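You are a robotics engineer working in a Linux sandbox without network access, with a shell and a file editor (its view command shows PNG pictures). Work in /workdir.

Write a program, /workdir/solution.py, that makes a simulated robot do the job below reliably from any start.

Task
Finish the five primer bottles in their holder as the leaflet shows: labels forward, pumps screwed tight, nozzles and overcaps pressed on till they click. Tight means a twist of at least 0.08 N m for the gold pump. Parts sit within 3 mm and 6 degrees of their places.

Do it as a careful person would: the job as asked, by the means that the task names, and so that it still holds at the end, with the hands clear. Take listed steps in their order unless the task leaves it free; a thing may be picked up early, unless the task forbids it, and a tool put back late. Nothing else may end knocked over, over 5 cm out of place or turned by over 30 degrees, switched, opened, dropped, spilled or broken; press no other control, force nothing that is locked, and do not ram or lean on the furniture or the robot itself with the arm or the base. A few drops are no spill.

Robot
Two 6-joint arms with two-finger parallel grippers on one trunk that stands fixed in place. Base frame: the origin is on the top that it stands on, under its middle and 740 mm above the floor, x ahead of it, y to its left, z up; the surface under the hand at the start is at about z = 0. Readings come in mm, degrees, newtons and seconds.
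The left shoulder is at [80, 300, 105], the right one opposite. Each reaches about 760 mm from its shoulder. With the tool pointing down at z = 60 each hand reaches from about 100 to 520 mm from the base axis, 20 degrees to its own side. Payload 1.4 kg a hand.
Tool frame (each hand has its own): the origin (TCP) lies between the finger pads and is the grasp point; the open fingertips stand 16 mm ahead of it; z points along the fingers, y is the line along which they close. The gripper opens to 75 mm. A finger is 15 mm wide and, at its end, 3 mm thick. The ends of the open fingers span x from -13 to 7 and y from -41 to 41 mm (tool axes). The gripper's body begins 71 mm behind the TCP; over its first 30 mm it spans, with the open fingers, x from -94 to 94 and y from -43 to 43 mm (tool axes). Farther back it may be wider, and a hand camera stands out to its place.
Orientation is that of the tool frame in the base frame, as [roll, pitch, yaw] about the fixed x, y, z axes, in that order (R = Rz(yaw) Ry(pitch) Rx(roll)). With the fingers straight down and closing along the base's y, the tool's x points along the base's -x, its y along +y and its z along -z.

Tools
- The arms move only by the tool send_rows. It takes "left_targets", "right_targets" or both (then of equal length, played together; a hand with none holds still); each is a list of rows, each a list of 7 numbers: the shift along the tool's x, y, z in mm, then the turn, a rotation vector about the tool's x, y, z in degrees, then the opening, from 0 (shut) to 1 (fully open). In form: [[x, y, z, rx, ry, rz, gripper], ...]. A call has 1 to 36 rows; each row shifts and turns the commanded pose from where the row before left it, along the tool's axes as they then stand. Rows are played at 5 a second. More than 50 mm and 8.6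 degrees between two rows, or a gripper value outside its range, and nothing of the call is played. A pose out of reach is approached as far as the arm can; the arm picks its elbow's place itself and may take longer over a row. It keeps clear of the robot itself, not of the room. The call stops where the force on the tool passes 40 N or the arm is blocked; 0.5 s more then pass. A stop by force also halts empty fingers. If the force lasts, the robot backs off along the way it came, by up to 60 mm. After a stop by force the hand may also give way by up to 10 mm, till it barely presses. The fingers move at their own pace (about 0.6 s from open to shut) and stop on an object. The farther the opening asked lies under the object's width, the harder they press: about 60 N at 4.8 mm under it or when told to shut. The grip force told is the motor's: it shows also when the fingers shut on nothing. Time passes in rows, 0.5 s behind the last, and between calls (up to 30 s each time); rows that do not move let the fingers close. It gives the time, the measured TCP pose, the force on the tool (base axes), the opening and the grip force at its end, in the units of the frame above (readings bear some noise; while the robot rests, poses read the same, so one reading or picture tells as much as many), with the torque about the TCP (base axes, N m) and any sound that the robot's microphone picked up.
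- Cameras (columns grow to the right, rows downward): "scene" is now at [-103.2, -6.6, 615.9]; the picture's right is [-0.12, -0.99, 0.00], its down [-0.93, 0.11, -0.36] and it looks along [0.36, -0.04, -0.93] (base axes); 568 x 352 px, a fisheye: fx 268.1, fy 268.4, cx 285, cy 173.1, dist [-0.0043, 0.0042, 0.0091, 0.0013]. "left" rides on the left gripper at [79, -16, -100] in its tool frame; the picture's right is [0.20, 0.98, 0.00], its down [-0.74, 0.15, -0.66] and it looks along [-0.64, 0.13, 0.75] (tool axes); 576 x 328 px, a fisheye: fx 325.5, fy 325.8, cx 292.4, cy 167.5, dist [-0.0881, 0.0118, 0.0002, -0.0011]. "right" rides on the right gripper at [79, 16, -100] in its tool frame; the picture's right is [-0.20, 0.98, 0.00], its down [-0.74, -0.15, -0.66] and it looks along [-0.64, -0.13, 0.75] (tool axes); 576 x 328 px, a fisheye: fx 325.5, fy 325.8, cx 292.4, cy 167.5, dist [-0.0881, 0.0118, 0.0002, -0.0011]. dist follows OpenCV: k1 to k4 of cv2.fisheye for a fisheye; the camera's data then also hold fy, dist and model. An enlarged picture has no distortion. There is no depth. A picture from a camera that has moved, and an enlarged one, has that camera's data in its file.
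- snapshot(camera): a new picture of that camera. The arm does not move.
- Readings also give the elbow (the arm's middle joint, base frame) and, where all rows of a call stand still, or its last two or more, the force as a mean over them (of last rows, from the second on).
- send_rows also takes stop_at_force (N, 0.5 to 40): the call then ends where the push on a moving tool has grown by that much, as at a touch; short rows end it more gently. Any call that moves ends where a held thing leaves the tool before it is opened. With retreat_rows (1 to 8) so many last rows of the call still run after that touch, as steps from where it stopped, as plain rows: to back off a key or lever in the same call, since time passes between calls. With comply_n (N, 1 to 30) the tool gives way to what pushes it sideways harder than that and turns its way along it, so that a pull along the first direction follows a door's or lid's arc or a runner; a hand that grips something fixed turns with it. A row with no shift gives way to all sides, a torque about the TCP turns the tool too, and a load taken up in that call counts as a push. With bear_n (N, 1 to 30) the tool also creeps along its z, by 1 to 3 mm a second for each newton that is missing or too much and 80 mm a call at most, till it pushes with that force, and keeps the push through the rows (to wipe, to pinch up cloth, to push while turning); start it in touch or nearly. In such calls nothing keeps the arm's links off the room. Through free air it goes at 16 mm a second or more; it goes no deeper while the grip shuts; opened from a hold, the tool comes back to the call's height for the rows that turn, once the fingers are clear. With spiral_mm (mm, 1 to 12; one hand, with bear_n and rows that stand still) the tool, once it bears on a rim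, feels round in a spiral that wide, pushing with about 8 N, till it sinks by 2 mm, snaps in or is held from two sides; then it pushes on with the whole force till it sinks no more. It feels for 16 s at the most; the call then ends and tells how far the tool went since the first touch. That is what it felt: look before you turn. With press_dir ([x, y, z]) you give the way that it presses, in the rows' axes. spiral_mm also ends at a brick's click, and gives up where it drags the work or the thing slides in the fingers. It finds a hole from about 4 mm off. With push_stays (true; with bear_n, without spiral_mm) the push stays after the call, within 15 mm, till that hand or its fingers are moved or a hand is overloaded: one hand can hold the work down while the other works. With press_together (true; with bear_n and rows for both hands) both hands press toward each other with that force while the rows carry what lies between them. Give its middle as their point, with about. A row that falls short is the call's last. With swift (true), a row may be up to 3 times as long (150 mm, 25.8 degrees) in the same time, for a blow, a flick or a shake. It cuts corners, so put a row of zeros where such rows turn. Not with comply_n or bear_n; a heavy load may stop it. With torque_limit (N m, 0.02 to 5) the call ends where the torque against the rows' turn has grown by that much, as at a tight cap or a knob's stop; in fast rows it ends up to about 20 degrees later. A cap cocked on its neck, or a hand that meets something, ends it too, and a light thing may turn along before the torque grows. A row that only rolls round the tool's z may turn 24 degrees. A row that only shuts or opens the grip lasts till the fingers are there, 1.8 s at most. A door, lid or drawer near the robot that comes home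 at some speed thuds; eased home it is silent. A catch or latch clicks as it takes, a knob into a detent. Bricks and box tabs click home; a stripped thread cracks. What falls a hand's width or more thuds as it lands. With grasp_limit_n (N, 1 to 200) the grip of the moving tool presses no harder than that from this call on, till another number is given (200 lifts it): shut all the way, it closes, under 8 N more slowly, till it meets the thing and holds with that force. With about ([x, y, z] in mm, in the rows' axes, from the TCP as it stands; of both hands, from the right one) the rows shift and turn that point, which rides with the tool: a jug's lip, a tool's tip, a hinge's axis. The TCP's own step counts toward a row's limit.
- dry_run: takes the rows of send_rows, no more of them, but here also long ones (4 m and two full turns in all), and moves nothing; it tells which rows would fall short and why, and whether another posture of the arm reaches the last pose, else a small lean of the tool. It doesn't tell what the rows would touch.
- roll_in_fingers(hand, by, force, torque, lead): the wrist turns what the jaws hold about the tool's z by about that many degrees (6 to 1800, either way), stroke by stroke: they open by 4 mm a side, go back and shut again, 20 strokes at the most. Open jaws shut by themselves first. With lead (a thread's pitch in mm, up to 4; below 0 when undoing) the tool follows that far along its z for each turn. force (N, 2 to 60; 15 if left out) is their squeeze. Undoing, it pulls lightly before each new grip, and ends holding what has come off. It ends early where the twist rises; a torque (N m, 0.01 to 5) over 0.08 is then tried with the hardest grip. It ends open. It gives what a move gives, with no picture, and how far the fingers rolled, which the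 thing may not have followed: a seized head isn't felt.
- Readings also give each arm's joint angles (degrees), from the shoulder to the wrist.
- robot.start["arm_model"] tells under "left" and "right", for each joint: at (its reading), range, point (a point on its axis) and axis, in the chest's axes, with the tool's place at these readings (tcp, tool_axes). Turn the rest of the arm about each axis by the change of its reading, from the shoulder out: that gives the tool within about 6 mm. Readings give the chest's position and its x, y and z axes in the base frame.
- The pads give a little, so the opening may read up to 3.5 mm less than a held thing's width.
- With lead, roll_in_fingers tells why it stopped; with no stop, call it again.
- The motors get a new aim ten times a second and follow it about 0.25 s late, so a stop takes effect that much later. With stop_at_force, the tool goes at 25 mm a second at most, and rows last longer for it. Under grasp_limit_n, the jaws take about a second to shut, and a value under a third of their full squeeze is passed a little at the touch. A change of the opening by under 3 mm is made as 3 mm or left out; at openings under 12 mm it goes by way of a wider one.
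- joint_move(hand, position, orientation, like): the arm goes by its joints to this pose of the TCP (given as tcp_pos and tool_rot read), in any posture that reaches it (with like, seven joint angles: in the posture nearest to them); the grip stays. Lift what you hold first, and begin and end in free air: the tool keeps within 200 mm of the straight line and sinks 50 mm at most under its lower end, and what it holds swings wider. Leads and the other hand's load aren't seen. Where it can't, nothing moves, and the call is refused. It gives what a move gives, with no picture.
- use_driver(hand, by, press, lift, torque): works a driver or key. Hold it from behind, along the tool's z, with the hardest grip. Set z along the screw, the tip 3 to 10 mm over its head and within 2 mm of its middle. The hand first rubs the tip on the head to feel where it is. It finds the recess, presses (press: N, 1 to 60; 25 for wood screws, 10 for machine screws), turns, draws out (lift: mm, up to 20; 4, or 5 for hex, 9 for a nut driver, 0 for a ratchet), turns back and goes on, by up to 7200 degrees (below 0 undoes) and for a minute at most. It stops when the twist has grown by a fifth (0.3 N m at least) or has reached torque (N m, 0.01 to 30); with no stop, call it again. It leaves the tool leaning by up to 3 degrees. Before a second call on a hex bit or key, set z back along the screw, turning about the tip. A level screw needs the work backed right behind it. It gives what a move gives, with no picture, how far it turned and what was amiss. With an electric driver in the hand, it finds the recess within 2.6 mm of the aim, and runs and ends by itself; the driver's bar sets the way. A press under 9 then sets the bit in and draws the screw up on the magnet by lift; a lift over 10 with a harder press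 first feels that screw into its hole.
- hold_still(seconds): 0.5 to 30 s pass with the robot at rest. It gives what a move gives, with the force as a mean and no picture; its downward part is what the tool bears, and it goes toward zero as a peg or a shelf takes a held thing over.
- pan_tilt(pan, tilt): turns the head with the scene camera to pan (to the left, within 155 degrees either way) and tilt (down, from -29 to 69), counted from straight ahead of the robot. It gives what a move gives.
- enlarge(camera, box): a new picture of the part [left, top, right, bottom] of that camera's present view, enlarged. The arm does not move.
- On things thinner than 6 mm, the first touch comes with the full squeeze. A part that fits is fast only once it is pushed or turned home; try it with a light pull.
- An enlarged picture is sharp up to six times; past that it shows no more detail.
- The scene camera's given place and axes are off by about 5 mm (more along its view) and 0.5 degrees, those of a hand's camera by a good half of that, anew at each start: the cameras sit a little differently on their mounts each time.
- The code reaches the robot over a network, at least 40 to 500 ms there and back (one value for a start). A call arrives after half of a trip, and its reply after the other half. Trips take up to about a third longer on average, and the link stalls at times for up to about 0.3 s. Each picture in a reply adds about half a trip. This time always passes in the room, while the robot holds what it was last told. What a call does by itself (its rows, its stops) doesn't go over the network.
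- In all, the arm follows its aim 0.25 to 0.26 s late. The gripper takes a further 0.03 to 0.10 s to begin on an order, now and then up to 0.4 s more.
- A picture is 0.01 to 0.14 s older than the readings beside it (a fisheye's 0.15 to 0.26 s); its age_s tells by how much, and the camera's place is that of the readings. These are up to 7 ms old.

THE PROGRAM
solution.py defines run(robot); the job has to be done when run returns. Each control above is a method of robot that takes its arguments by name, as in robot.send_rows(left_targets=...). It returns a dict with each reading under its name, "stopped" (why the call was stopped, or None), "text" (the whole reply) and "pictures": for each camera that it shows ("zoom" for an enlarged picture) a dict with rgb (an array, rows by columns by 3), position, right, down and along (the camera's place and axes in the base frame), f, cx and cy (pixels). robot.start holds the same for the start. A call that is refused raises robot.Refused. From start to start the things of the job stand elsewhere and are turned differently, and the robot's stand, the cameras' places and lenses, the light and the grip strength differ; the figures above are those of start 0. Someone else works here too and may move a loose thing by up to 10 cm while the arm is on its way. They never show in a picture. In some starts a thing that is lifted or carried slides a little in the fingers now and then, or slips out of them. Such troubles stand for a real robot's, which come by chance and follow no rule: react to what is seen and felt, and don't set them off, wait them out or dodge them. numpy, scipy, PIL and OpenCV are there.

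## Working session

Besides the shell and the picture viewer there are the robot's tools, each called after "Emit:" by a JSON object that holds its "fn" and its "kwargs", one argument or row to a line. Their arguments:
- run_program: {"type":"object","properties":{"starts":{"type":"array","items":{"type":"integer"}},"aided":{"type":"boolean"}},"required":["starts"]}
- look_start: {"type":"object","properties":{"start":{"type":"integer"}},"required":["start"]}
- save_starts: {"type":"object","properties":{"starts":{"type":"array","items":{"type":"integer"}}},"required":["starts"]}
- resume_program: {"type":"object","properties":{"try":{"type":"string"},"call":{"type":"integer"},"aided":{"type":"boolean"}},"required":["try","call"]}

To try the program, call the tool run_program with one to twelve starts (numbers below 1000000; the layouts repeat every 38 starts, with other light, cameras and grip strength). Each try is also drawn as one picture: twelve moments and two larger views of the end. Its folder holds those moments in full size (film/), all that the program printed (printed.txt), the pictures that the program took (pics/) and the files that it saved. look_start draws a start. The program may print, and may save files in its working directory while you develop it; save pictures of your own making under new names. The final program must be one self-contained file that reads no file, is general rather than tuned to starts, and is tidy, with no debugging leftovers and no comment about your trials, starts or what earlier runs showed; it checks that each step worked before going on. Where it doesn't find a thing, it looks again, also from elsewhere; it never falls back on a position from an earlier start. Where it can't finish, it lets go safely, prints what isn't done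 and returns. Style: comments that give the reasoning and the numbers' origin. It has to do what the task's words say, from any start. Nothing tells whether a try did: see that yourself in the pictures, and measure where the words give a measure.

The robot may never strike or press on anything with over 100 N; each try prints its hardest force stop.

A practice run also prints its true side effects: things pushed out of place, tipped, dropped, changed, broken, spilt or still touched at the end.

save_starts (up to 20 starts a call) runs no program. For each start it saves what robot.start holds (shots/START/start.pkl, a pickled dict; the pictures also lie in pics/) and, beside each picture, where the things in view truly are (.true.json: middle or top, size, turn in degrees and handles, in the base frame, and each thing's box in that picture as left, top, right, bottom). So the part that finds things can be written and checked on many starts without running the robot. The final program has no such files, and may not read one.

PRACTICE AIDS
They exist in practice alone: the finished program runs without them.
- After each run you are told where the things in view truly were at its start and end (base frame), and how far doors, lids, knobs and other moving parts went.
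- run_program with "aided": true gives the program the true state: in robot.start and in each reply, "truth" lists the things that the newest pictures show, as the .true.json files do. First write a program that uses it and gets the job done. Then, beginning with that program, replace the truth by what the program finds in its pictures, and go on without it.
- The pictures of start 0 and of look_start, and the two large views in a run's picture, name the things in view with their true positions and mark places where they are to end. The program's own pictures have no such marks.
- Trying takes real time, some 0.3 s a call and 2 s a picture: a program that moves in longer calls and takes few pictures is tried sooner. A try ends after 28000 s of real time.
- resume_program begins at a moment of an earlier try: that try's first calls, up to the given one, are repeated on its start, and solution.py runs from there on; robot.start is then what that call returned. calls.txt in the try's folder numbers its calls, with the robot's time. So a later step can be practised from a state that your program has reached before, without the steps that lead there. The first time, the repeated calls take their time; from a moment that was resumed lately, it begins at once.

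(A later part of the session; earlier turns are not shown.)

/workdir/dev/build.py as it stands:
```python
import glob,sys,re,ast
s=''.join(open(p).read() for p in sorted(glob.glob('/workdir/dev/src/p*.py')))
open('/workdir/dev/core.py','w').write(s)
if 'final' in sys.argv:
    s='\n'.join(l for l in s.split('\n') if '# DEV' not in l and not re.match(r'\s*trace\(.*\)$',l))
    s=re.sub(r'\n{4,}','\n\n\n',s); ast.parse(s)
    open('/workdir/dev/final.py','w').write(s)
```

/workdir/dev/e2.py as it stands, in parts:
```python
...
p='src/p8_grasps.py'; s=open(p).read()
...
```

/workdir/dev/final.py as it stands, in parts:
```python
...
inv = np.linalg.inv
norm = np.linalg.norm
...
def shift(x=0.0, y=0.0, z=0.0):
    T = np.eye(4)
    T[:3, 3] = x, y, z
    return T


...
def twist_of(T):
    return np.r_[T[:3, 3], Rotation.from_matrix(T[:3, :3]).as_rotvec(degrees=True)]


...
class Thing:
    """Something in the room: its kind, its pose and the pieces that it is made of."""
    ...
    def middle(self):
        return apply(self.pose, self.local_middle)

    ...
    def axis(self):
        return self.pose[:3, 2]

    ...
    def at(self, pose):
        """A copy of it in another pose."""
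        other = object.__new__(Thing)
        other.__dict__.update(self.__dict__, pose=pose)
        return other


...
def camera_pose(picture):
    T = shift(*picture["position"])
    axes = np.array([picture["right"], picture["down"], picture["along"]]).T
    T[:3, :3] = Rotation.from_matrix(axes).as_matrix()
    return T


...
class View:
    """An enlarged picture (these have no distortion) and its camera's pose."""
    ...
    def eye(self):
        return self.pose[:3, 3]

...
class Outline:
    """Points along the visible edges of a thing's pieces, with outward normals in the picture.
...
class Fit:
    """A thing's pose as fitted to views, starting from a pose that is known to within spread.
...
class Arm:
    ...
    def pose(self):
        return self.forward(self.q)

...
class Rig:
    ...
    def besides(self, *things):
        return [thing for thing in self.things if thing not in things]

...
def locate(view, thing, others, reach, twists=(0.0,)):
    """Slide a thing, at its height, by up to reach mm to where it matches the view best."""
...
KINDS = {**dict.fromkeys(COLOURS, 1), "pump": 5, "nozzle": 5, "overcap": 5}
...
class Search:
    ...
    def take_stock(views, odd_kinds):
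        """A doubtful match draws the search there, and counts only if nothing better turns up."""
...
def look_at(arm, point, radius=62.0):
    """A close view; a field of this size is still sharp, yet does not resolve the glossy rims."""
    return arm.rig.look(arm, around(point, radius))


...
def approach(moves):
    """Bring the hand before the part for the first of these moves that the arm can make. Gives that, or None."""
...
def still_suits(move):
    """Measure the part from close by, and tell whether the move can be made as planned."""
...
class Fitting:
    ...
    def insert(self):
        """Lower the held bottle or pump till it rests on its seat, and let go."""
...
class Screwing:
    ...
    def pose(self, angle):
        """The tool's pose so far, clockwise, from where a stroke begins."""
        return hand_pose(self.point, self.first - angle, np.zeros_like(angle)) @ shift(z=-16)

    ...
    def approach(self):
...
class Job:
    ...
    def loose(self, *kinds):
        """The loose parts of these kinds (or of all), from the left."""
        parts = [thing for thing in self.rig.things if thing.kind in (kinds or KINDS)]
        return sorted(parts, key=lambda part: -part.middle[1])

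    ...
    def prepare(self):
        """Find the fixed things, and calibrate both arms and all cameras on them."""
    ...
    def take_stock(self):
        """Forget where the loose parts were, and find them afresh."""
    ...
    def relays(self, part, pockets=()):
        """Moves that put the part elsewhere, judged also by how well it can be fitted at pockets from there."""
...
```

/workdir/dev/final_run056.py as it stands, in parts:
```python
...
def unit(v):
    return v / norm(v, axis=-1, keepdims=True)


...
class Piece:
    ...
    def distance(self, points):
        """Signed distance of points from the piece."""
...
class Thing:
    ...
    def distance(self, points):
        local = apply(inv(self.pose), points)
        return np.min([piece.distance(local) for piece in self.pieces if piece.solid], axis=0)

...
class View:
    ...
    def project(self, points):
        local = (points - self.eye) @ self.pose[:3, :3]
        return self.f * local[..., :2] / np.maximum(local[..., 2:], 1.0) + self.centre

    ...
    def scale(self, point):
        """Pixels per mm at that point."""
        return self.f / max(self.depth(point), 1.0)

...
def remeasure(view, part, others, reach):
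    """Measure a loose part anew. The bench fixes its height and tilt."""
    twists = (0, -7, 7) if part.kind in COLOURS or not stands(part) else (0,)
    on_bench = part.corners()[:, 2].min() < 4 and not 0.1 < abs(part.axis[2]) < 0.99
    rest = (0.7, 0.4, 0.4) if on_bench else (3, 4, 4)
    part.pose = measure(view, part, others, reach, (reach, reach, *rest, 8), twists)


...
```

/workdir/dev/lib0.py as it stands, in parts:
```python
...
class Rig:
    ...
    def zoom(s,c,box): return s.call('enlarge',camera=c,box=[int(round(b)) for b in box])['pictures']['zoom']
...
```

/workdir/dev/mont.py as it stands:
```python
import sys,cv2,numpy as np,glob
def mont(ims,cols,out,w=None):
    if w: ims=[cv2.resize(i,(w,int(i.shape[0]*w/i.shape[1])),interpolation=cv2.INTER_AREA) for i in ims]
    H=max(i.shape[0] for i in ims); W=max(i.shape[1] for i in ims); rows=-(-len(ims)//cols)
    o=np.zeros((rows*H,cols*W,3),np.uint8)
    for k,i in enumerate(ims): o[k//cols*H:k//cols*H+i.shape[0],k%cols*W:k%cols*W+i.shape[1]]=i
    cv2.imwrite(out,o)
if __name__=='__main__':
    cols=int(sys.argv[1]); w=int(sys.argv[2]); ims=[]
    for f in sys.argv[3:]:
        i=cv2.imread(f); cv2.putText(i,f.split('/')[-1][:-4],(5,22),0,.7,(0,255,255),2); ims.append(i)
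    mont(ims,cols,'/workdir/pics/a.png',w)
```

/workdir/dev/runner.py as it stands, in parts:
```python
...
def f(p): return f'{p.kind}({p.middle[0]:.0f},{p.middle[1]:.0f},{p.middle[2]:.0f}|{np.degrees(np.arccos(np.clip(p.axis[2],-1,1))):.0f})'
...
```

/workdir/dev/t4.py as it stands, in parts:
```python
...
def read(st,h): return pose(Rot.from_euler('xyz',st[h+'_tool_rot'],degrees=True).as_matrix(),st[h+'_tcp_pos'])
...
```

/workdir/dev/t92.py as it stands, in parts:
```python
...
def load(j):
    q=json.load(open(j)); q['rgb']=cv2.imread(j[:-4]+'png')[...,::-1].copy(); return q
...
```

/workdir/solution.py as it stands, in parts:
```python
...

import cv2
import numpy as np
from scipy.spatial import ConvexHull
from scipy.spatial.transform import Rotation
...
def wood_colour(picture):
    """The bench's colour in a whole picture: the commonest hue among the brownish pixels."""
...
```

View /workdir/pics/a.png

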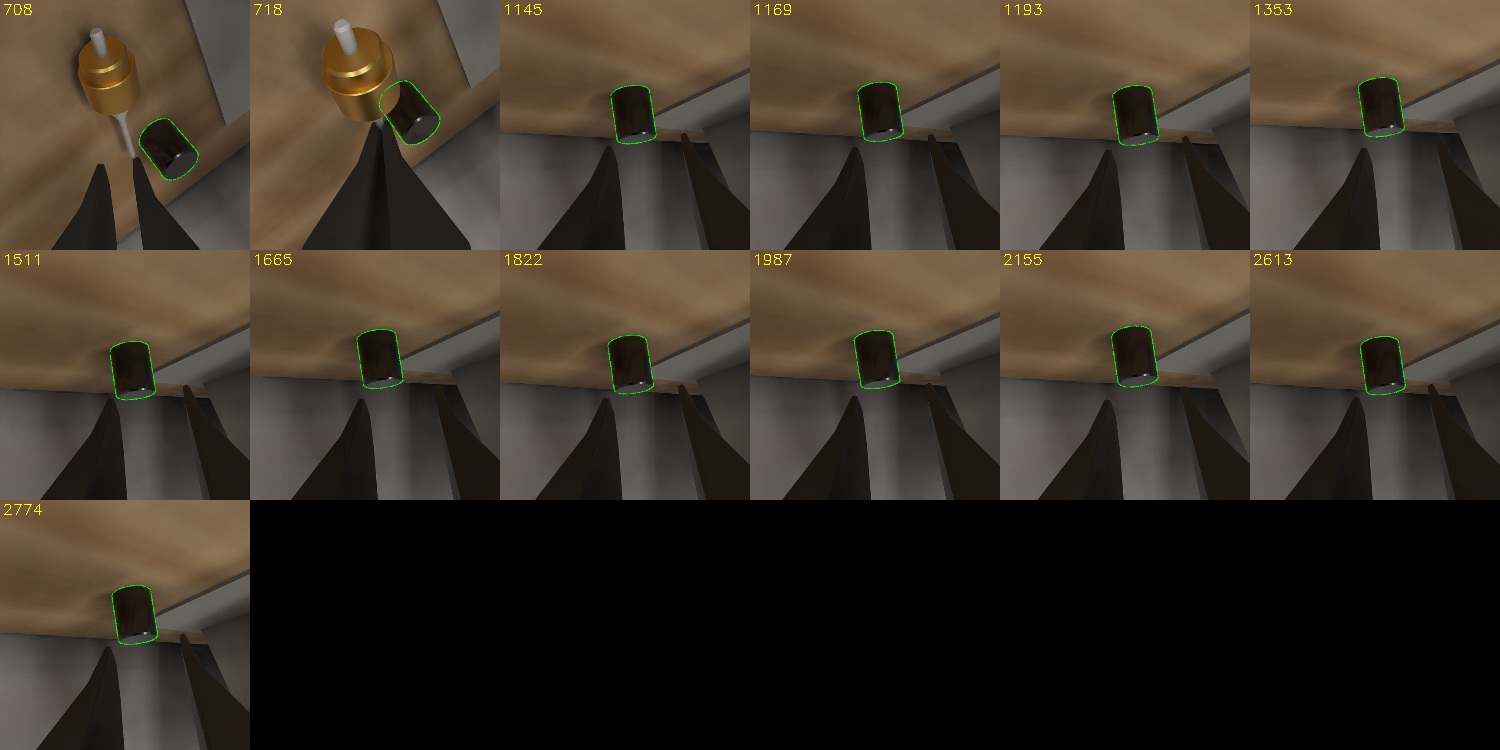

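```bash
cd /workdir/dev; cat wrapper.py | head -30; grep -n "def rate_grasps" -A22 final.py; grep -n "def rate(" -A25 final.py; grep -n "def remeasure" src/*; cat > probe.py <<'EOF'
import sys, pickle
sys.path.insert(0,'/workdir/dev')
import numpy as np
import final as F
def run(robot):
    job=F.Job(robot); rig=job.rig
    job.prepare(); job.take_stock()
    cap=max(job.loose('overcap'),key=lambda p:p.middle[0]); print('cap',cap.middle.round(1),cap.axis.round(2))
    rig.things=rig.besides(*[p for p in job.loose('pump') if np.linalg.norm(p.middle-cap.middle)<100][:0])
    moves=job.relays(cap); print(len(moves),[round(m.score,1) for m in sorted(moves,key=lambda m:-m.score)[:10]])
    move=job.approach(moves)
    if move is None: print('no move'); return
    arm=move.arm
    view=F.look_at(arm,cap.middle,74); others=rig.besides(cap)
    pickle.dump((view,cap,others),open('probe.pkl','wb'))
    print('eye',view.eye.round(1),'tool z',arm.pose[:3,2].round(2))
    best=max((F.Fit([view],cap,others,(15,15,15,2,2,2),reach=10,plain=True,start=F.shift(*(view.pose[:3,:2]@(a,b)))@cap.pose) for a in range(-12,13,4) for b in range(-12,13,4)),key=lambda f:f.score*f.seen)
    print('free fit',best.score,cap.at(best.pose).middle.round(1),cap.at(best.pose).axis.round(3))
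    try:
        print('suits',F.still_suits(move),cap.middle.round(1))
    except F.Trouble as t: print('trouble',t)
EOF
cp probe.py ../solution.py
```

```text
import sys; sys.path.insert(0,'/workdir/dev')
from runner import *
def run(robot): go(robot)
1780:def rate_grasps(arm, part, grip, poses, without=()):
1781-    """The hand comes along its fingers, and lifts; a sweep needs room for the shutting fingers, too."""
1782-    stations = [poses, drawn_back(poses, 20), drawn_back(poses, HOVER), lifted(arm, poses)]
1783-    scores = [rate(arm, stations, grip.opening, [part, *without])]
1784-    if grip.sweep:
1785-        scores += [rate(arm, [poses], opening, [part, *without]) for opening in np.arange(grip.width, grip.opening, 12)]
1786-    return np.min(scores, axis=0)
1787-
1788-
1789-def rated_grasps(arm, part, grip, angles, without):
1790-    """Of the grasps with these angles (round the part's axis, and from it), those that fit: (score, hold, angles)."""
1791-    poses = part.pose @ hand_pose((0, 0, grip.height), *angles.T) @ shift(-grip.aside, -grip.sweep, -grip.depth)
1792-    slant = np.degrees(np.arccos(np.clip(-poses[:, 2, 2], -1, 1)))
1793-    bank = np.degrees(np.arcsin(np.clip(abs(poses[:, 2, 1]), 0, 1)))
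1794-    # Where the fingertips would come too near to what the part rests on, slide them up between the pads.
1795-    tips = [(x, y * (grip.opening / 2 + 2.5), 16) for x in (FINGER_FRONT, FINGER[1, 1]) for y in (1, -1)]
1796-    ground = part.corners()[:, 2].min()
1797-    lack = np.maximum((2.2 if ground < 4 else ground + 3.2) - apply(poses, tips)[..., 2].min(-1), 0)
1798-    upward = UP - poses[:, :3, 1] * poses[:, 2:3, 1]
1799-    poses[:, :3, 3] += upward * (lack / np.maximum(upward[:, 2], 0.1))[:, None]
1800-    chosen = np.flatnonzero((slant < 54) & (bank < (3 if grip.sweep else 44)) & (lack < 3.6))
1801-    chosen = chosen[arm.room(arm.inverse(poses[chosen])) > 2]
1802-    if not len(chosen):
1764:def rate(arm, stations, opening, without=(), carried=()):
1765-    """How good each way of the tool is; stations holds a stack of poses for each stage of these ways.
1766-
1767-    The score is about the least room on the way, in mm or in degrees of a joint, and 12 at the
1768-    most. Below 0 the way won't do.
1769-    """
1770-    q = arm.inverse(np.array(stations))
1771-    room = arm.room(q).min(0)
1772-    gap = np.where(room > 2, FAR, -99.0)
1773-    for stage in q:
1774-        alive = gap > -3
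1775-        if alive.any():
1776-            gap[alive] = np.minimum(gap[alive], clearance(arm, stage[alive], opening, carried, without))
1777-    return np.minimum(np.minimum(gap - 1.5, room + 2), 9.0) + np.minimum(gap, 15) / 8 + np.minimum(room, 20) / 18 - 0.2
1778-
1779-
1780-def rate_grasps(arm, part, grip, poses, without=()):
1781-    """The hand comes along its fingers, and lifts; a sweep needs room for the shutting fingers, too."""
1782-    stations = [poses, drawn_back(poses, 20), drawn_back(poses, HOVER), lifted(arm, poses)]
1783-    scores = [rate(arm, stations, grip.opening, [part, *without])]
1784-    if grip.sweep:
1785-        scores += [rate(arm, [poses], opening, [part, *without]) for opening in np.arange(grip.width, grip.opening, 12)]
1786-    return np.min(scores, axis=0)
1787-
1788-
1789-def rated_grasps(arm, part, grip, angles, without):
src/p9_handling.py:23:def remeasure(view, part, others, reach):
```

Emit:
{"fn": "resume_program", "kwargs": {
  "try": "060_start505",
  "call": 1
}}

```text
start 505: the program crashed; ended at 3 s after 0 calls; force stops 0; side effects: none; picture: runs/061_start505/film.png
truly, at the start (base frame, mm): green primer bottle middle [317.0, 446.0, 38.0], turned 74.0 degrees; yellow primer bottle middle [192.0, 420.0, 38.0], turned 139.0 degrees; orange primer bottle middle [278.0, 552.0, 38.0], turned 38.0 degrees; pink primer bottle middle [157.0, 285.0, 38.0], turned 58.0 degrees; purple primer bottle middle [424.0, 161.0, 38.0], turned -161.0 degrees; gold pump middle [581.0, -22.0, 12.0], turned -105.0 degrees; white nozzle middle [371.0, 167.0, 7.0], turned 157.0 degrees; round overcap middle [104.0, -15.0, 15.0], turned -36.0 degrees; gold pump middle [99.0, -76.0, 12.0], turned 140.0 degrees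; round overcap middle [202.0, -129.0, 15.0], turned 70.0 degrees; gold pump middle [341.0, -3.0, 12.0], turned 85.0 degrees; white nozzle middle [406.0, 4.0, 7.0], turned -90.0 degrees; round overcap middle [637.0, -16.0, 15.0], turned -132.0 degrees; gold pump middle [408.0, 209.0, 12.0], turned 75.0 degrees; white nozzle middle [157.0, 23.0, 7.0], turned -55.0 degrees; round overcap middle [394.0, 81.0, 15.0], turned -7.0 degrees
truly, at the end (base frame, mm): green primer bottle middle [317.0, 446.0, 38.0], turned 74.0 degrees; yellow primer bottle middle [192.0, 420.0, 38.0], turned 139.0 degrees; orange primer bottle middle [278.0, 552.0, 38.0], turned 38.0 degrees; pink primer bottle middle [157.0, 285.0, 38.0], turned 58.0 degrees; purple primer bottle middle [424.0, 161.0, 38.0], turned -161.0 degrees; gold pump middle [581.0, -22.0, 12.0], turned -105.0 degrees; white nozzle middle [371.0, 167.0, 7.0], turned 157.0 degrees; round overcap middle [104.0, -15.0, 15.0], turned -36.0 degrees; gold pump middle [99.0, -76.0, 12.0], turned 140.0 degrees; round overcap middle [202.0, -129.0, 15.0], turned 70.0 degrees; gold pump middle [341.0, -3.0, 12.0], turned 85.0 degrees; white nozzle middle [406.0, 4.0, 7.0], turned -90.0 degrees; round overcap middle [637.0, -16.0, 15.0], turned -132.0 degrees; gold pump middle [408.0, 209.0, 12.0], turned 75.0 degrees; white nozzle middle [157.0, 23.0, 7.0], turned -55.0 degrees; round overcap middle [394.0, 81.0, 15.0], turned -7.0 degrees
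Traceback (most recent call last):
  File "solution.py", line 6, in run
    job=F.Job(robot); rig=job.rig
  File "/workdir/dev/final.py", line 2388, in __init__
    self.rig = Rig(robot)
               ~~~^^^^^^^
  File "/workdir/dev/final.py", line 832, in __init__
    self.arms = [Arm(self, "left"), Arm(self, "right")]
                 ~~~^^^^^^^^^^^^^^
  File "/workdir/dev/final.py", line 736, in __init__
    self.given_mount = inv(self.read) @ camera_pose(rig.lenses[name])
                                                    ~~~~~~~~~~^^^^^^
KeyError: 'left'
```

```bash
cd /workdir; cp dev/final_run056.py solution.py; ls runs | tail -2
```

```text
060_start505
061_start505
```

```bash
cd /workdir/dev; sed -n 725,760p final.py; sed -n 824,857p final.py; python - <<'EOF'
s=open('probe.py').read()
s=s.replace("    job=F.Job(robot)","""    pics={}
    for n in ('left','right','scene'): pics[n]=robot.snapshot(camera=n)['pictures'][n]
    robot.start['pictures']=pics
    job=F.Job(robot)""")
open('probe.py','w').write(s)
EOF
cp probe.py ../solution.py
```

```text
ERROR_SPREAD = np.r_[1.8, 1.5, 1.8, 2.2, 2.0, 3.0, 0.01, 0.07, 0.15, 0.4, 0.7, 0.1, [0.06] * 6,
                     [2.5] * 3, [0.3] * 3, 8, 5, 2.5, 0.3, 0.7, 0.01]


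class Arm:
    """One arm. Poses and joint angles are the true ones unless they are called read or aim."""

    def __init__(self, rig, name):
        self.rig, self.name, self.side = rig, name, 1 if name == "left" else -1
        self.read = rig.tool_reading(name)
        self.aim, self.aim_known = self.read, False
        self.given_mount = inv(self.read) @ camera_pose(rig.lenses[name])
        self.play, self.motors = np.zeros(6), self.read_q
        self.lead = np.zeros(6)  # of the joints' aim over their readings, as last seen in free air
        self.opening = FULL_OPENING
        self.held = self.grip = self.hold = None  # the part in the fingers, how, and its pose in the tool's frame
        self.set_errors(ERROR_MEAN)

    def set_errors(self, errors):
        self.errors = errors
        self.mount = self.given_mount @ step(errors[MOUNT])
        self.foot = moved(np.eye(4), errors[FOOT], arm_base(self.side))

    def bias(self, q):
        """True less read joint angles."""
        return self.errors[OFFSET] + self.errors[FLEX] * gravity_torques(self.side, q) - self.errors[PLAY] * self.play

    def frames(self, q):
        return [self.foot @ frame for frame in link_poses(self.side, q)]

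    def forward(self, q):
        return self.foot @ forward(self.side, q)

    def inverse(self, T):
        return inverse(self.side, inv(self.foot) @ T)



class Rig:
    """The robot's controls, its newest readings and its cameras."""

    def __init__(self, robot):
        self.robot, self.readings = robot, robot.start
        self.lenses = robot.start["pictures"]
        self.arms = [Arm(self, "left"), Arm(self, "right")]
        self.wood = {name: wood_colour(picture) for name, picture in self.lenses.items()}
        self.head, self.head_error = camera_pose(self.lenses["scene"]), np.eye(4)
        self.things = []  # all that is known to stand on the bench
        self.snaps = 0    # how many have been heard
        self.dice = np.random.default_rng(2)

    def tool_reading(self, name):
        T = shift(*self.readings[name + "_tcp_pos"])
        T[:3, :3] = Rotation.from_euler("xyz", self.readings[name + "_tool_rot"], degrees=True).as_matrix()
        return T

    def call(self, control, **arguments):
        try:
            reply = getattr(self.robot, control)(**arguments)
        except self.robot.Refused as refusal:
            for arm in self.arms:
                arm.aim, arm.aim_known = arm.read, False
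            raise Trouble(f"{control} was refused: {refusal}") from None
        self.snaps += any(line.startswith("heard") and "snap" in line for line in reply["text"].splitlines())
        if "left_tcp_pos" in reply:
            self.readings = reply
            for arm in self.arms:
                arm.note(self.tool_reading(arm.name))
        return reply
```

Emit:
{"fn": "resume_program", "kwargs": {
  "try": "060_start505",
  "call": 1
}}

```text
start 505: the program crashed; ended at 189 s after 157 calls; force stops 0; side effects: none; picture: runs/062_start505/film.png
truly, at the start (base frame, mm): green primer bottle middle [317.0, 446.0, 38.0], turned 74.0 degrees; yellow primer bottle middle [192.0, 420.0, 38.0], turned 139.0 degrees; orange primer bottle middle [278.0, 552.0, 38.0], turned 38.0 degrees; pink primer bottle middle [157.0, 285.0, 38.0], turned 58.0 degrees; purple primer bottle middle [424.0, 161.0, 38.0], turned -161.0 degrees; gold pump middle [581.0, -22.0, 12.0], turned -105.0 degrees; white nozzle middle [371.0, 167.0, 7.0], turned 157.0 degrees; round overcap middle [104.0, -15.0, 15.0], turned -36.0 degrees; gold pump middle [99.0, -76.0, 12.0], turned 140.0 degrees; round overcap middle [202.0, -129.0, 15.0], turned 70.0 degrees; gold pump middle [341.0, -3.0, 12.0], turned 85.0 degrees; white nozzle middle [406.0, 4.0, 7.0], turned -90.0 degrees; round overcap middle [637.0, -16.0, 15.0], turned -132.0 degrees; gold pump middle [408.0, 209.0, 12.0], turned 75.0 degrees; white nozzle middle [157.0, 23.0, 7.0], turned -55.0 degrees; round overcap middle [394.0, 81.0, 15.0], turned -7.0 degrees
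truly, at the end (base frame, mm): green primer bottle middle [317.0, 446.0, 38.0], turned 74.0 degrees; yellow primer bottle middle [192.0, 420.0, 38.0], turned 139.0 degrees; orange primer bottle middle [278.0, 552.0, 38.0], turned 38.0 degrees; pink primer bottle middle [157.0, 285.0, 38.0], turned 58.0 degrees; purple primer bottle middle [424.0, 161.0, 38.0], turned -161.0 degrees; gold pump middle [581.0, -22.0, 12.0], turned -105.0 degrees; white nozzle middle [371.0, 167.0, 7.0], turned 157.0 degrees; round overcap middle [104.0, -15.0, 15.0], turned -36.0 degrees; gold pump middle [99.0, -76.0, 12.0], turned 140.0 degrees; white nozzle middle [193.0, 207.0, 7.0], turned -41.0 degrees; round overcap middle [202.0, -129.0, 15.0], turned 70.0 degrees; gold pump middle [341.0, -3.0, 12.0], turned 85.0 degrees; white nozzle middle [406.0, 4.0, 7.0], turned -90.0 degrees; round overcap middle [637.0, -16.0, 15.0], turned -132.0 degrees; gold pump middle [408.0, 209.0, 12.0], turned 75.0 degrees; white nozzle middle [157.0, 23.0, 7.0], turned -55.0 degrees
  return _methods._mean(a, axis=axis, dtype=dtype,
  ret = um.true_divide(
/workdir/dev/final.py:370: RuntimeWarning: invalid value encountered in cast
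  cells = [np.clip((c - low) / gap + 0.5, 0, n - 1).astype(np.int32)
Traceback (most recent call last):
  File "solution.py", line 10, in run
    job.prepare(); job.take_stock()
    ~~~~~~~~~~~^^
  File "/workdir/dev/final.py", line 2454, in prepare
    calibration.run(arm)
    ~~~~~~~~~~~~~~~^^^^^
  File "/workdir/dev/final.py", line 1341, in run
    self.look_round(arm)
    ~~~~~~~~~~~~~~~^^^^^
  File "/workdir/dev/final.py", line 1332, in look_round
    if self.sight(arm, self.rig.look(arm, np.vstack([mark.corners() for mark in self.marks]))):
       ~~~~~~~~~~^^^^^^^^^^^^^^^^^^^^^^^^^^^^^^^^^^^^^^^^^^^^^^^^^^^^^^^^^^^^^^^^^^^^^^^^^^^^^
  File "/workdir/dev/final.py", line 1240, in sight
    start = locate(view, expected, others, 3 + 3 * doubt[:3].max(), twists)
  File "/workdir/dev/final.py", line 1167, in locate
    score, pixels = best_shift(view, turned, others, reach * view.scale(thing.middle))
                    ~~~~~~~~~~^^^^^^^^^^^^^^^^^^^^^^^^^^^^^^^^^^^^^^^^^^^^^^^^^^^^^^^^
  File "/workdir/dev/final.py", line 496, in best_shift
    scores = outline.contrast(offsets[None], max(gap * 0.8, outline.gap * 0.8)).sum(0)
             ~~~~~~~~~~~~~~~~^^^^^^^^^^^^^^^^^^^^^^^^^^^^^^^^^^^^^^^^^^^^^^^^^^
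  File "/workdir/dev/final.py", line 457, in contrast
    return np.clip(self.likeness(at - across) - self.likeness(at + across), -0.3, 1.0)
                   ~~~~~~~~~~~~~^^^^^^^^^^^^^
  File "/workdir/dev/final.py", line 450, in likeness
    values[mine] = sample(self.view.likeness(colour), pixels[mine])
                          ~~~~~~~~~~~~~~~~~~^^^^^^^^
  File "/workdir/dev/final.py", line 372, in likeness
    self.maps["index"] = np.ravel_multi_index(cells, GRID_SIZE)
                         ~~~~~~~~~~~~~~~~~~~~^^^^^^^^^^^^^^^^^^
ValueError: invalid entry in coordinates array
```

```bash
cd /workdir; cp dev/final_run056.py solution.py; ls runs | tail -2
```

```text
061_start505
062_start505
```

```bash
cd /workdir/dev; python - <<'EOF'
s=open('probe.py').read()
s=s.replace("    job.prepare();","""    import cv2
    rig.wood={n:F.wood_colour({'rgb':cv2.imread(f'/workdir/runs/060_start505/pics/000_{n}.png')[...,::-1]}) for n in pics}
    job.prepare();""")
open('probe.py','w').write(s)
EOF
cp probe.py ../solution.py
```

```text
(no output)
```

Emit:
{"fn": "resume_program", "kwargs": {
  "try": "060_start505",
  "call": 1
}}

```text
start 505: the program ran to its end; ended at 198 s after 135 calls; force stops 0; side effects: none; picture: runs/063_start505/film.png
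truly, at the start (base frame, mm): green primer bottle middle [317.0, 446.0, 38.0], turned 74.0 degrees; yellow primer bottle middle [192.0, 420.0, 38.0], turned 139.0 degrees; orange primer bottle middle [278.0, 552.0, 38.0], turned 38.0 degrees; pink primer bottle middle [157.0, 285.0, 38.0], turned 58.0 degrees; purple primer bottle middle [424.0, 161.0, 38.0], turned -161.0 degrees; gold pump middle [581.0, -22.0, 12.0], turned -105.0 degrees; white nozzle middle [371.0, 167.0, 7.0], turned 157.0 degrees; round overcap middle [104.0, -15.0, 15.0], turned -36.0 degrees; gold pump middle [99.0, -76.0, 12.0], turned 140.0 degrees; round overcap middle [202.0, -129.0, 15.0], turned 70.0 degrees; gold pump middle [341.0, -3.0, 12.0], turned 85.0 degrees; white nozzle middle [406.0, 4.0, 7.0], turned -90.0 degrees; round overcap middle [637.0, -16.0, 15.0], turned -132.0 degrees; gold pump middle [408.0, 209.0, 12.0], turned 75.0 degrees; white nozzle middle [157.0, 23.0, 7.0], turned -55.0 degrees; round overcap middle [394.0, 81.0, 15.0], turned -7.0 degrees
truly, at the end (base frame, mm): green primer bottle middle [317.0, 446.0, 38.0], turned 74.0 degrees; yellow primer bottle middle [192.0, 420.0, 38.0], turned 139.0 degrees; orange primer bottle middle [278.0, 552.0, 38.0], turned 38.0 degrees; pink primer bottle middle [157.0, 285.0, 38.0], turned 58.0 degrees; purple primer bottle middle [424.0, 161.0, 38.0], turned -161.0 degrees; gold pump middle [581.0, -22.0, 12.0], turned -105.0 degrees; round overcap middle [104.0, -15.0, 15.0], turned -36.0 degrees; gold pump middle [99.0, -76.0, 12.0], turned 140.0 degrees; white nozzle middle [193.0, 207.0, 7.0], turned -41.0 degrees; round overcap middle [202.0, -129.0, 15.0], turned 70.0 degrees; gold pump middle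 [341.0, -3.0, 12.0], turned 85.0 degrees; round overcap middle [706.0, -15.0, 15.0], turned -163.0 degrees; gold pump middle [408.0, 209.0, 12.0], turned 75.0 degrees; round overcap middle [394.0, 81.0, 15.0], turned -7.0 degrees; gold pump middle [154.0, 105.0, 12.0], turned -174.0 degrees; round overcap middle [442.0, 94.0, 15.0], turned -124.0 degrees
  return _methods._mean(a, axis=axis, dtype=dtype,
  ret = um.true_divide(
cap [634.9 -18.2  15. ] [ 0. -0.  1.]
1425 [np.float64(6.3), np.float64(6.3), np.float64(6.3), np.float64(6.3), np.float64(6.3), np.float64(6.3), np.float64(6.3), np.float64(6.3), np.float64(6.3), np.float64(6.3)]
eye [ 512.1 -141.    74. ] tool z [ 0.43  0.55 -0.71]
free fit 0.42232966 [622.1 -15.5  16.3] [-0.014  0.026  1.   ]
trouble the overcap is not where it should be
```

```bash
cd /workdir; cp dev/final_run056.py solution.py; ls runs/063*
```

```text
calls.txt
film
film.png
pics
printed.txt
probe.pkl
solution.py
```

```bash
cd /workdir/dev; python - <<'EOF'
import pickle,numpy as np,final as F,cv2
view,cap,others=pickle.load(open('/workdir/runs/063_start505/probe.pkl','rb'))
print(view.project(cap.middle),view.scale(cap.middle),view.size,view.f,view.centre)
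EOF
python mont.py 3 500 ../runs/063_start505/film/0[89]* ../runs/063_start505/film/1* $(ls ../runs/063_start505/pics/*zoom.png | sort -t/ -k5 -n | tail -1); tail -8 ../runs/063_start505/calls.txt
```

```text
[307.010775   258.57009772] 3.6479151188936343 [576 576] 649.8 [318.3 417.6]
129 179.0 s send_rows
130 179.2 s dry_run
131 182.5 s send_rows
132 182.7 s enlarge
133 192.5 s dry_run
134 196.5 s send_rows
135 196.6 s enlarge
136 197.6 s enlarge
```

View /workdir/pics/a.png

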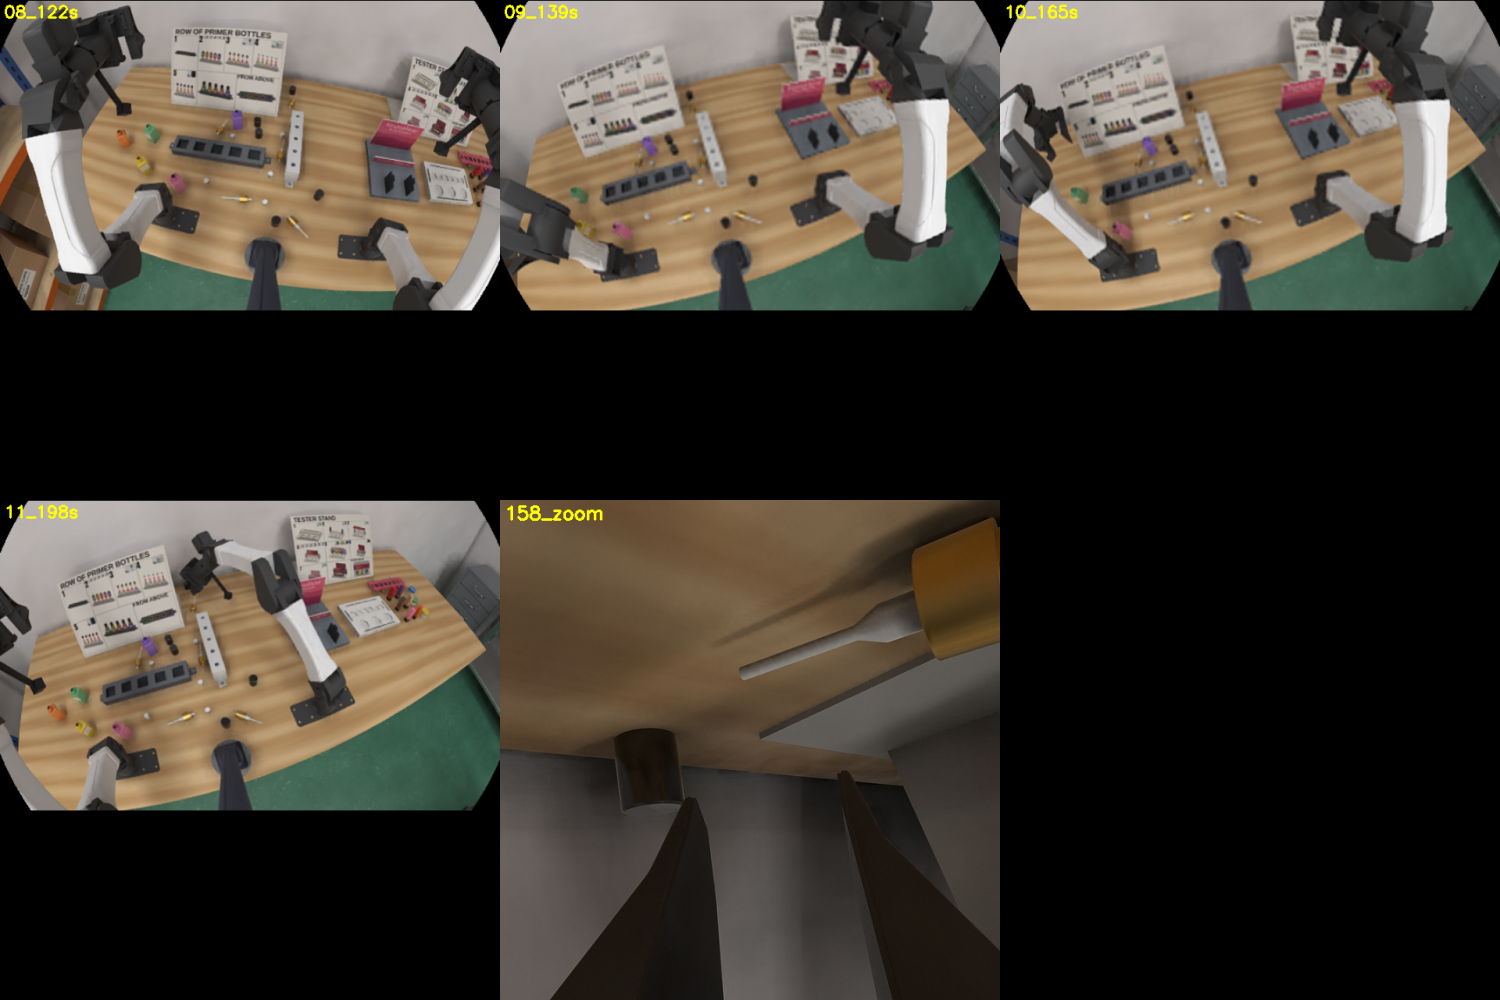

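```bash
cd /workdir/dev; cat > t93.py <<'EOF'
import pickle,json,sys,numpy as np,cv2,importlib
import final
F=importlib.import_module(sys.argv[1] if len(sys.argv)>1 else 'final'); globals().update({k:v for k,v in vars(F).items() if not k.startswith('__')})
pv,pcap,others=pickle.load(open('/workdir/runs/063_start505/probe.pkl','rb'))
def load(j):
    q=json.load(open(j)); q['rgb']=cv2.imread(j[:-4]+'png')[...,::-1].copy(); return q
raw=camera_pose(load('/workdir/runs/063_start505/pics/157_zoom.json')); corr=inv(raw)@pv.pose
print('corr',twist_of(corr).round(1)); others=[o for o in others if o.kind not in KINDS]
o=Outline(pv,pcap,others); print('probe outline',len(o.pixels),o.total)
d='/workdir/runs/060_start505/pics/'; wood=wood_colour(load(d+'000_right.json'))
for k in (1145,1169,1193,1353,1511,1665,1822,1987,2155,2613,2774):
    q=load(d+f'{k}_zoom.json'); T=camera_pose(q)@corr
    parts=[p.at(T@inv(pv.pose)@p.pose) for p in pv.robot_parts]
    v=View(q,T,wood,parts); cap=Thing('overcap',pcap.pose)
    free=max((Fit([v],cap,others,(15,15,15,2,2,2),reach=10,plain=True,start=shift(*(v.pose[:3,:2]@(a,b)))@cap.pose) for a in range(-12,13,4) for b in range(-12,13,4)),key=lambda f:f.score*f.seen)
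    loc=locate(v,cap,others,12.)
    fits=[Fit([v],cap,others,(12,12,.7,.4,.4,8),reach=7,start=s) for s in (cap.pose,loc)]
    print(k,'free',round(free.score,2),cap.at(free.pose).middle.round(1),cap.at(free.pose).axis.round(3),'loc',cap.at(loc).middle.round(1),[(round(f.score,2),f.count,round(f.seen,2)) for f in fits])
EOF
python t93.py
```

```text
corr [ 1.2 -6.5 -8.1  3.  -1.8  0.8]
probe outline 160 160
1145 free 1.0 [636.6 -16.8  11.9] [-0.004 -0.01   1.   ] loc [631.9 -21.   15. ] [(np.float32(0.55), 211, np.float64(1.0)), (np.float32(0.6), 211, np.float64(1.0))]
1169 free 1.0 [637.4 -17.8  11.7] [-0.006 -0.012  1.   ] loc [628.3 -25.7  15. ] [(np.float32(0.53), 214, np.float64(1.0)), (np.float32(0.28), 218, np.float64(1.0))]
1193 free 0.99 [636.3 -17.1  11.9] [-0.005 -0.015  1.   ] loc [631.  -21.5  15. ] [(np.float32(0.52), 215, np.float64(1.0)), (np.float32(0.53), 215, np.float64(1.0))]
1353 free 0.99 [636.8 -18.4  10.6] [-0.004 -0.008  1.   ] loc [623.4 -29.7  15. ] [(np.float32(0.47), 210, np.float64(1.0)), (np.float32(0.23), 220, np.float64(1.0))]
1511 free 0.99 [637.3 -18.2  11.7] [-0.006 -0.01   1.   ] loc [631.3 -23.2  15. ] [(np.float32(0.56), 212, np.float64(1.0)), (np.float32(0.53), 212, np.float64(1.0))]
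1665 free 1.0 [637.6 -18.7  11.7] [-0.005 -0.008  1.   ] loc [626.8 -27.9  15. ] [(np.float32(0.19), 215, np.float64(1.0)), (np.float32(0.39), 220, np.float64(1.0))]
1822 free 1.0 [637.6 -17.   11.4] [-0.008 -0.011  1.   ] loc [628.2 -25.7  15. ] [(np.float32(0.5), 213, np.float64(1.0)), (np.float32(0.25), 218, np.float64(1.0))]
1987 free 1.0 [637.6 -18.3  11.8] [-0.009 -0.008  1.   ] loc [627.2 -28.7  15. ] [(np.float32(0.24), 213, np.float64(1.0)), (np.float32(0.33), 220, np.float64(1.0))]
2155 free 0.99 [636.9 -17.5  11.7] [-0.008 -0.015  1.   ] loc [628.3 -24.7  15. ] [(np.float32(0.52), 218, np.float64(1.0)), (np.float32(0.26), 220, np.float64(1.0))]
2613 free 0.99 [637.2 -17.3  11.7] [-0.008 -0.011  1.   ] loc [628.2 -25.6  15. ] [(np.float32(0.52), 211, np.float64(1.0)), (np.float32(0.26), 214, np.float64(1.0))]
2774 free 0.99 [636.5 -17.1  12. ] [-0.006 -0.01   1.   ] loc [632.1 -21.3  15. ] [(np.float32(0.57), 212, np.float64(1.0)), (np.float32(0.56), 212, np.float64(1.0))]
```

```bash
cd /workdir/dev; cp -r src src_run060; python - <<'EOF'
from sub import sub
import inspect as I
print(I.getsource(sub))
EOF
python - <<'EOF'
p='/workdir/dev/src/p9_handling.py'; s=open(p).read()
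old='''    rest = (0.7, 0.4, 0.4) if on_bench else (3, 4, 4)
'''
new='''    # A stretched arm is up to 3 mm off in height, which a flat view would turn into 10 mm of distance.
    height = 2.5 if unit(view.eye - part.middle)[2] < 0.45 else 0.7
    rest = (height, 0.4, 0.4) if on_bench else (3, 4, 4)
'''
assert s.count(old)==1; open(p,'w').write(s.replace(old,new))
EOF
python build.py final; python unused.py final.py; diff final.py final_run056.py; grep -n "remeasure(" final.py
cat > t94.py <<'EOF'
import pickle,json,sys,numpy as np,cv2,glob,os
import final as N, final_run056 as O
from final import *
pv,pcap,others=pickle.load(open('/workdir/runs/063_start505/probe.pkl','rb'))
def load(j):
    q=json.load(open(j)); q['rgb']=cv2.imread(j[:-4]+'png')[...,::-1].copy(); return q
raw=camera_pose(load('/workdir/runs/063_start505/pics/157_zoom.json')); corr=inv(raw)@pv.pose
others=[o for o in others if o.kind not in KINDS]
d='/workdir/runs/060_start505/pics/'; wood=wood_colour(load(d+'000_right.json')); dice=np.random.default_rng(0)
for dz in (-2,0,1.5,3.2,5,6.5,8):
    res={N:[],O:[]}
    for k in (1145,1169,1193,1353,1511,1665,1822,1987,2155,2613,2774):
        q=load(d+f'{k}_zoom.json'); T=shift(0,0,dz)@camera_pose(q)@corr
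        v=View(q,T,wood,[p.at(T@inv(pv.pose)@p.pose) for p in pv.robot_parts])
        start=shift(*dice.normal(0,2.5,2))@shift(637,-17.5)
        for M in res:
            cap=Thing('overcap',start)
            try: M.remeasure(v,cap,others,12.); res[M].append(norm(cap.middle-(637,-17.5,11.8+dz)))
            except M.Trouble: res[M].append(np.nan)
    print(f'height error {dz-3.2:+.1f}',*[f'{n}: {np.isfinite(res[M]).sum()}/11 ok, err mean {np.nanmean(res[M]+[np.nan]) if np.isfinite(res[M]).any() else 0:.1f} max {np.nanmax(res[M]+[0]):.1f} |' for n,M in (('old',O),('new',N))])
EOF
python t94.py
```

```text
def sub(f,*pairs):
    f='/workdir/dev/src/'+f; s=open(f).read()
    for a,b in zip(pairs[::2],pairs[1::2]):
        assert s.count(a)==1,(f,a,s.count(a)); s=s.replace(a,b)
    open(f,'w').write(s)

unused []
long lines []
words []
1952,1954c1952
<     # A stretched arm is up to 3 mm off in height, which a flat view would turn into 10 mm of distance.
<     height = 2.5 if unit(view.eye - part.middle)[2] < 0.45 else 0.7
<     rest = (height, 0.4, 0.4) if on_bench else (3, 4, 4)
---
>     rest = (0.7, 0.4, 0.4) if on_bench else (3, 4, 4)
1948:def remeasure(view, part, others, reach):
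1963:        remeasure(view, part, others, 12.0)
1968:        remeasure(view, part, others, 4.0 if found else 36.0)
1973:                remeasure(view, other, arm.rig.besides(other), 4.0)
height error -5.2 old: 0/11 ok, err mean 0.0 max 0.0 | new: 5/11 ok, err mean 2.3 max 3.4 |
height error -3.2 old: 0/11 ok, err mean 0.0 max 0.0 | new: 10/11 ok, err mean 1.4 max 1.8 |
height error -1.7 old: 7/11 ok, err mean 3.0 max 3.5 | new: 11/11 ok, err mean 1.1 max 2.4 |
height error +0.0 old: 11/11 ok, err mean 0.9 max 2.8 | new: 11/11 ok, err mean 1.0 max 1.5 |
height error +1.8 old: 11/11 ok, err mean 4.1 max 4.8 | new: 11/11 ok, err mean 2.1 max 3.0 |
height error +3.3 old: 11/11 ok, err mean 7.8 max 9.7 | new: 11/11 ok, err mean 3.9 max 5.0 |
height error +4.8 old: 9/11 ok, err mean 8.9 max 11.3 | new: 11/11 ok, err mean 5.1 max 6.6 |
```

```bash
cd /workdir/dev; sed 's/height = 2.5 if/height = 4.0 if/' final.py > alt4.py; sed 's/import final as N/import final, alt4 as N/; s/^from final import \*/from final import */' t94.py > t95.py; python t95.py; cat > t96.py <<'EOF'
import json,glob,os,numpy as np
from final import *
n=0;rows=[]
for run in sorted(glob.glob('/workdir/runs/05[456]_*')+glob.glob('/workdir/runs/060_*')):
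    c=[]
    for j in glob.glob(run+'/pics/*zoom.json'):
        q=json.load(open(j)); T=camera_pose(q)
        if T[2,3]>125: continue
        r=unit(T[:3,:3]@np.array([(288-q['cx'])/q['f'],(288-q['cy'])/q['f'],1]))
        n+=1
        if -r[2]<0.45: c.append((int(os.path.basename(j).split('_')[0]),int(np.degrees(np.arcsin(-r[2]))),int(T[2,3])))
    print(os.path.basename(run),sorted(c)[:8])
print(n)
EOF
python t96.py
```

```text
height error -5.2 old: 0/11 ok, err mean 0.0 max 0.0 | new: 9/11 ok, err mean 1.2 max 2.1 |
height error -3.2 old: 0/11 ok, err mean 0.0 max 0.0 | new: 10/11 ok, err mean 1.0 max 1.6 |
height error -1.7 old: 7/11 ok, err mean 3.0 max 3.5 | new: 11/11 ok, err mean 1.1 max 2.2 |
height error +0.0 old: 11/11 ok, err mean 0.9 max 2.8 | new: 11/11 ok, err mean 1.1 max 1.7 |
height error +1.8 old: 11/11 ok, err mean 4.1 max 4.8 | new: 11/11 ok, err mean 1.5 max 2.1 |
height error +3.3 old: 11/11 ok, err mean 7.8 max 9.7 | new: 11/11 ok, err mean 2.6 max 4.3 |
height error +4.8 old: 9/11 ok, err mean 8.9 max 11.3 | new: 11/11 ok, err mean 3.6 max 6.9 |
054_start27 [(126, 24, 87), (129, 18, 91), (327, -15, 77), (383, 24, 97), (397, 13, 80), (470, 18, 101), (555, 22, 96), (564, 13, 80)]
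054_start28 [(494, -14, 71), (591, -12, 81), (753, -18, 114), (760, -20, 59), (810, 18, 76), (819, 9, 66), (822, 7, 76), (849, -19, 120)]
054_start29 [(309, 24, 106), (318, 14, 83), (388, 23, 96), (396, 12, 78), (494, 19, 96), (591, 25, 114), (694, -21, 111), (702, -23, 56)]
054_start30 [(352, -18, 111), (359, -20, 54), (417, 26, 101), (428, 15, 80), (511, 17, 86), (597, -18, 106), (607, -20, 48), (713, -16, 72)]
055_start31 [(431, 19, 103), (521, -12, 73), (587, 19, 100), (677, -20, 114), (689, -21, 58), (770, 23, 97), (779, 12, 82), (1249, 22, 111)]
055_start32 [(309, 17, 90), (393, -23, 118), (400, -23, 64), (493, 14, 96), (569, 22, 109), (657, 20, 95), (668, 8, 78), (969, 24, 97)]
055_start33 [(271, 17, 76), (279, 8, 61), (390, -11, 81), (474, 15, 93), (546, 20, 97), (557, 12, 78), (560, 10, 94), (587, 17, 96)]
055_start34 [(153, 22, 113), (158, 19, 122), (172, 18, 118), (221, 21, 122), (331, 22, 101), (432, -23, 104), (438, -23, 51), (526, 19, 90)]
056_start35 [(378, 23, 110), (457, 15, 90), (541, -20, 121), (549, -23, 61), (647, -13, 81), (811, 23, 97), (826, 15, 84), (984, 20, 97)]
056_start36 [(274, 19, 112), (344, 14, 81), (353, 9, 60), (357, 6, 69), (369, 13, 79), (378, 6, 69), (496, -15, 76), (572, -18, 118)]
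056_start37 [(300, 19, 94), (378, 16, 100), (453, 17, 99), (476, 19, 96), (578, 19, 100), (694, -12, 80), (971, 24, 101), (980, 17, 79)]
056_start66 [(321, 25, 98), (335, 17, 87), (338, 17, 104), (603, 19, 105), (698, 19, 100), (800, -12, 76), (825, -12, 79), (934, -18, 109)]
060_start172 [(193, 13, 114), (204, 10, 95), (207, 6, 116), (221, 8, 110), (304, 25, 112), (313, 14, 96), (399, 19, 115), (506, -18, 81)]
060_start237 [(332, -18, 116), (339, -19, 59), (426, 20, 102), (531, 20, 100), (636, 16, 90), (732, 17, 90), (1076, 20, 105), (1111, 21, 96)]
060_start391 [(308, 26, 109), (383, 22, 99), (460, -21, 107), (468, -22, 50), (549, 23, 92), (562, 11, 77), (665, -14, 73), (831, 18, 70)]
060_start505 [(391, -17, 109), (400, -19, 52), (479, 21, 100), (550, -23, 108), (559, -22, 52), (654, -15, 71), (734, 16, 75), (774, -22, 108)]
320
```

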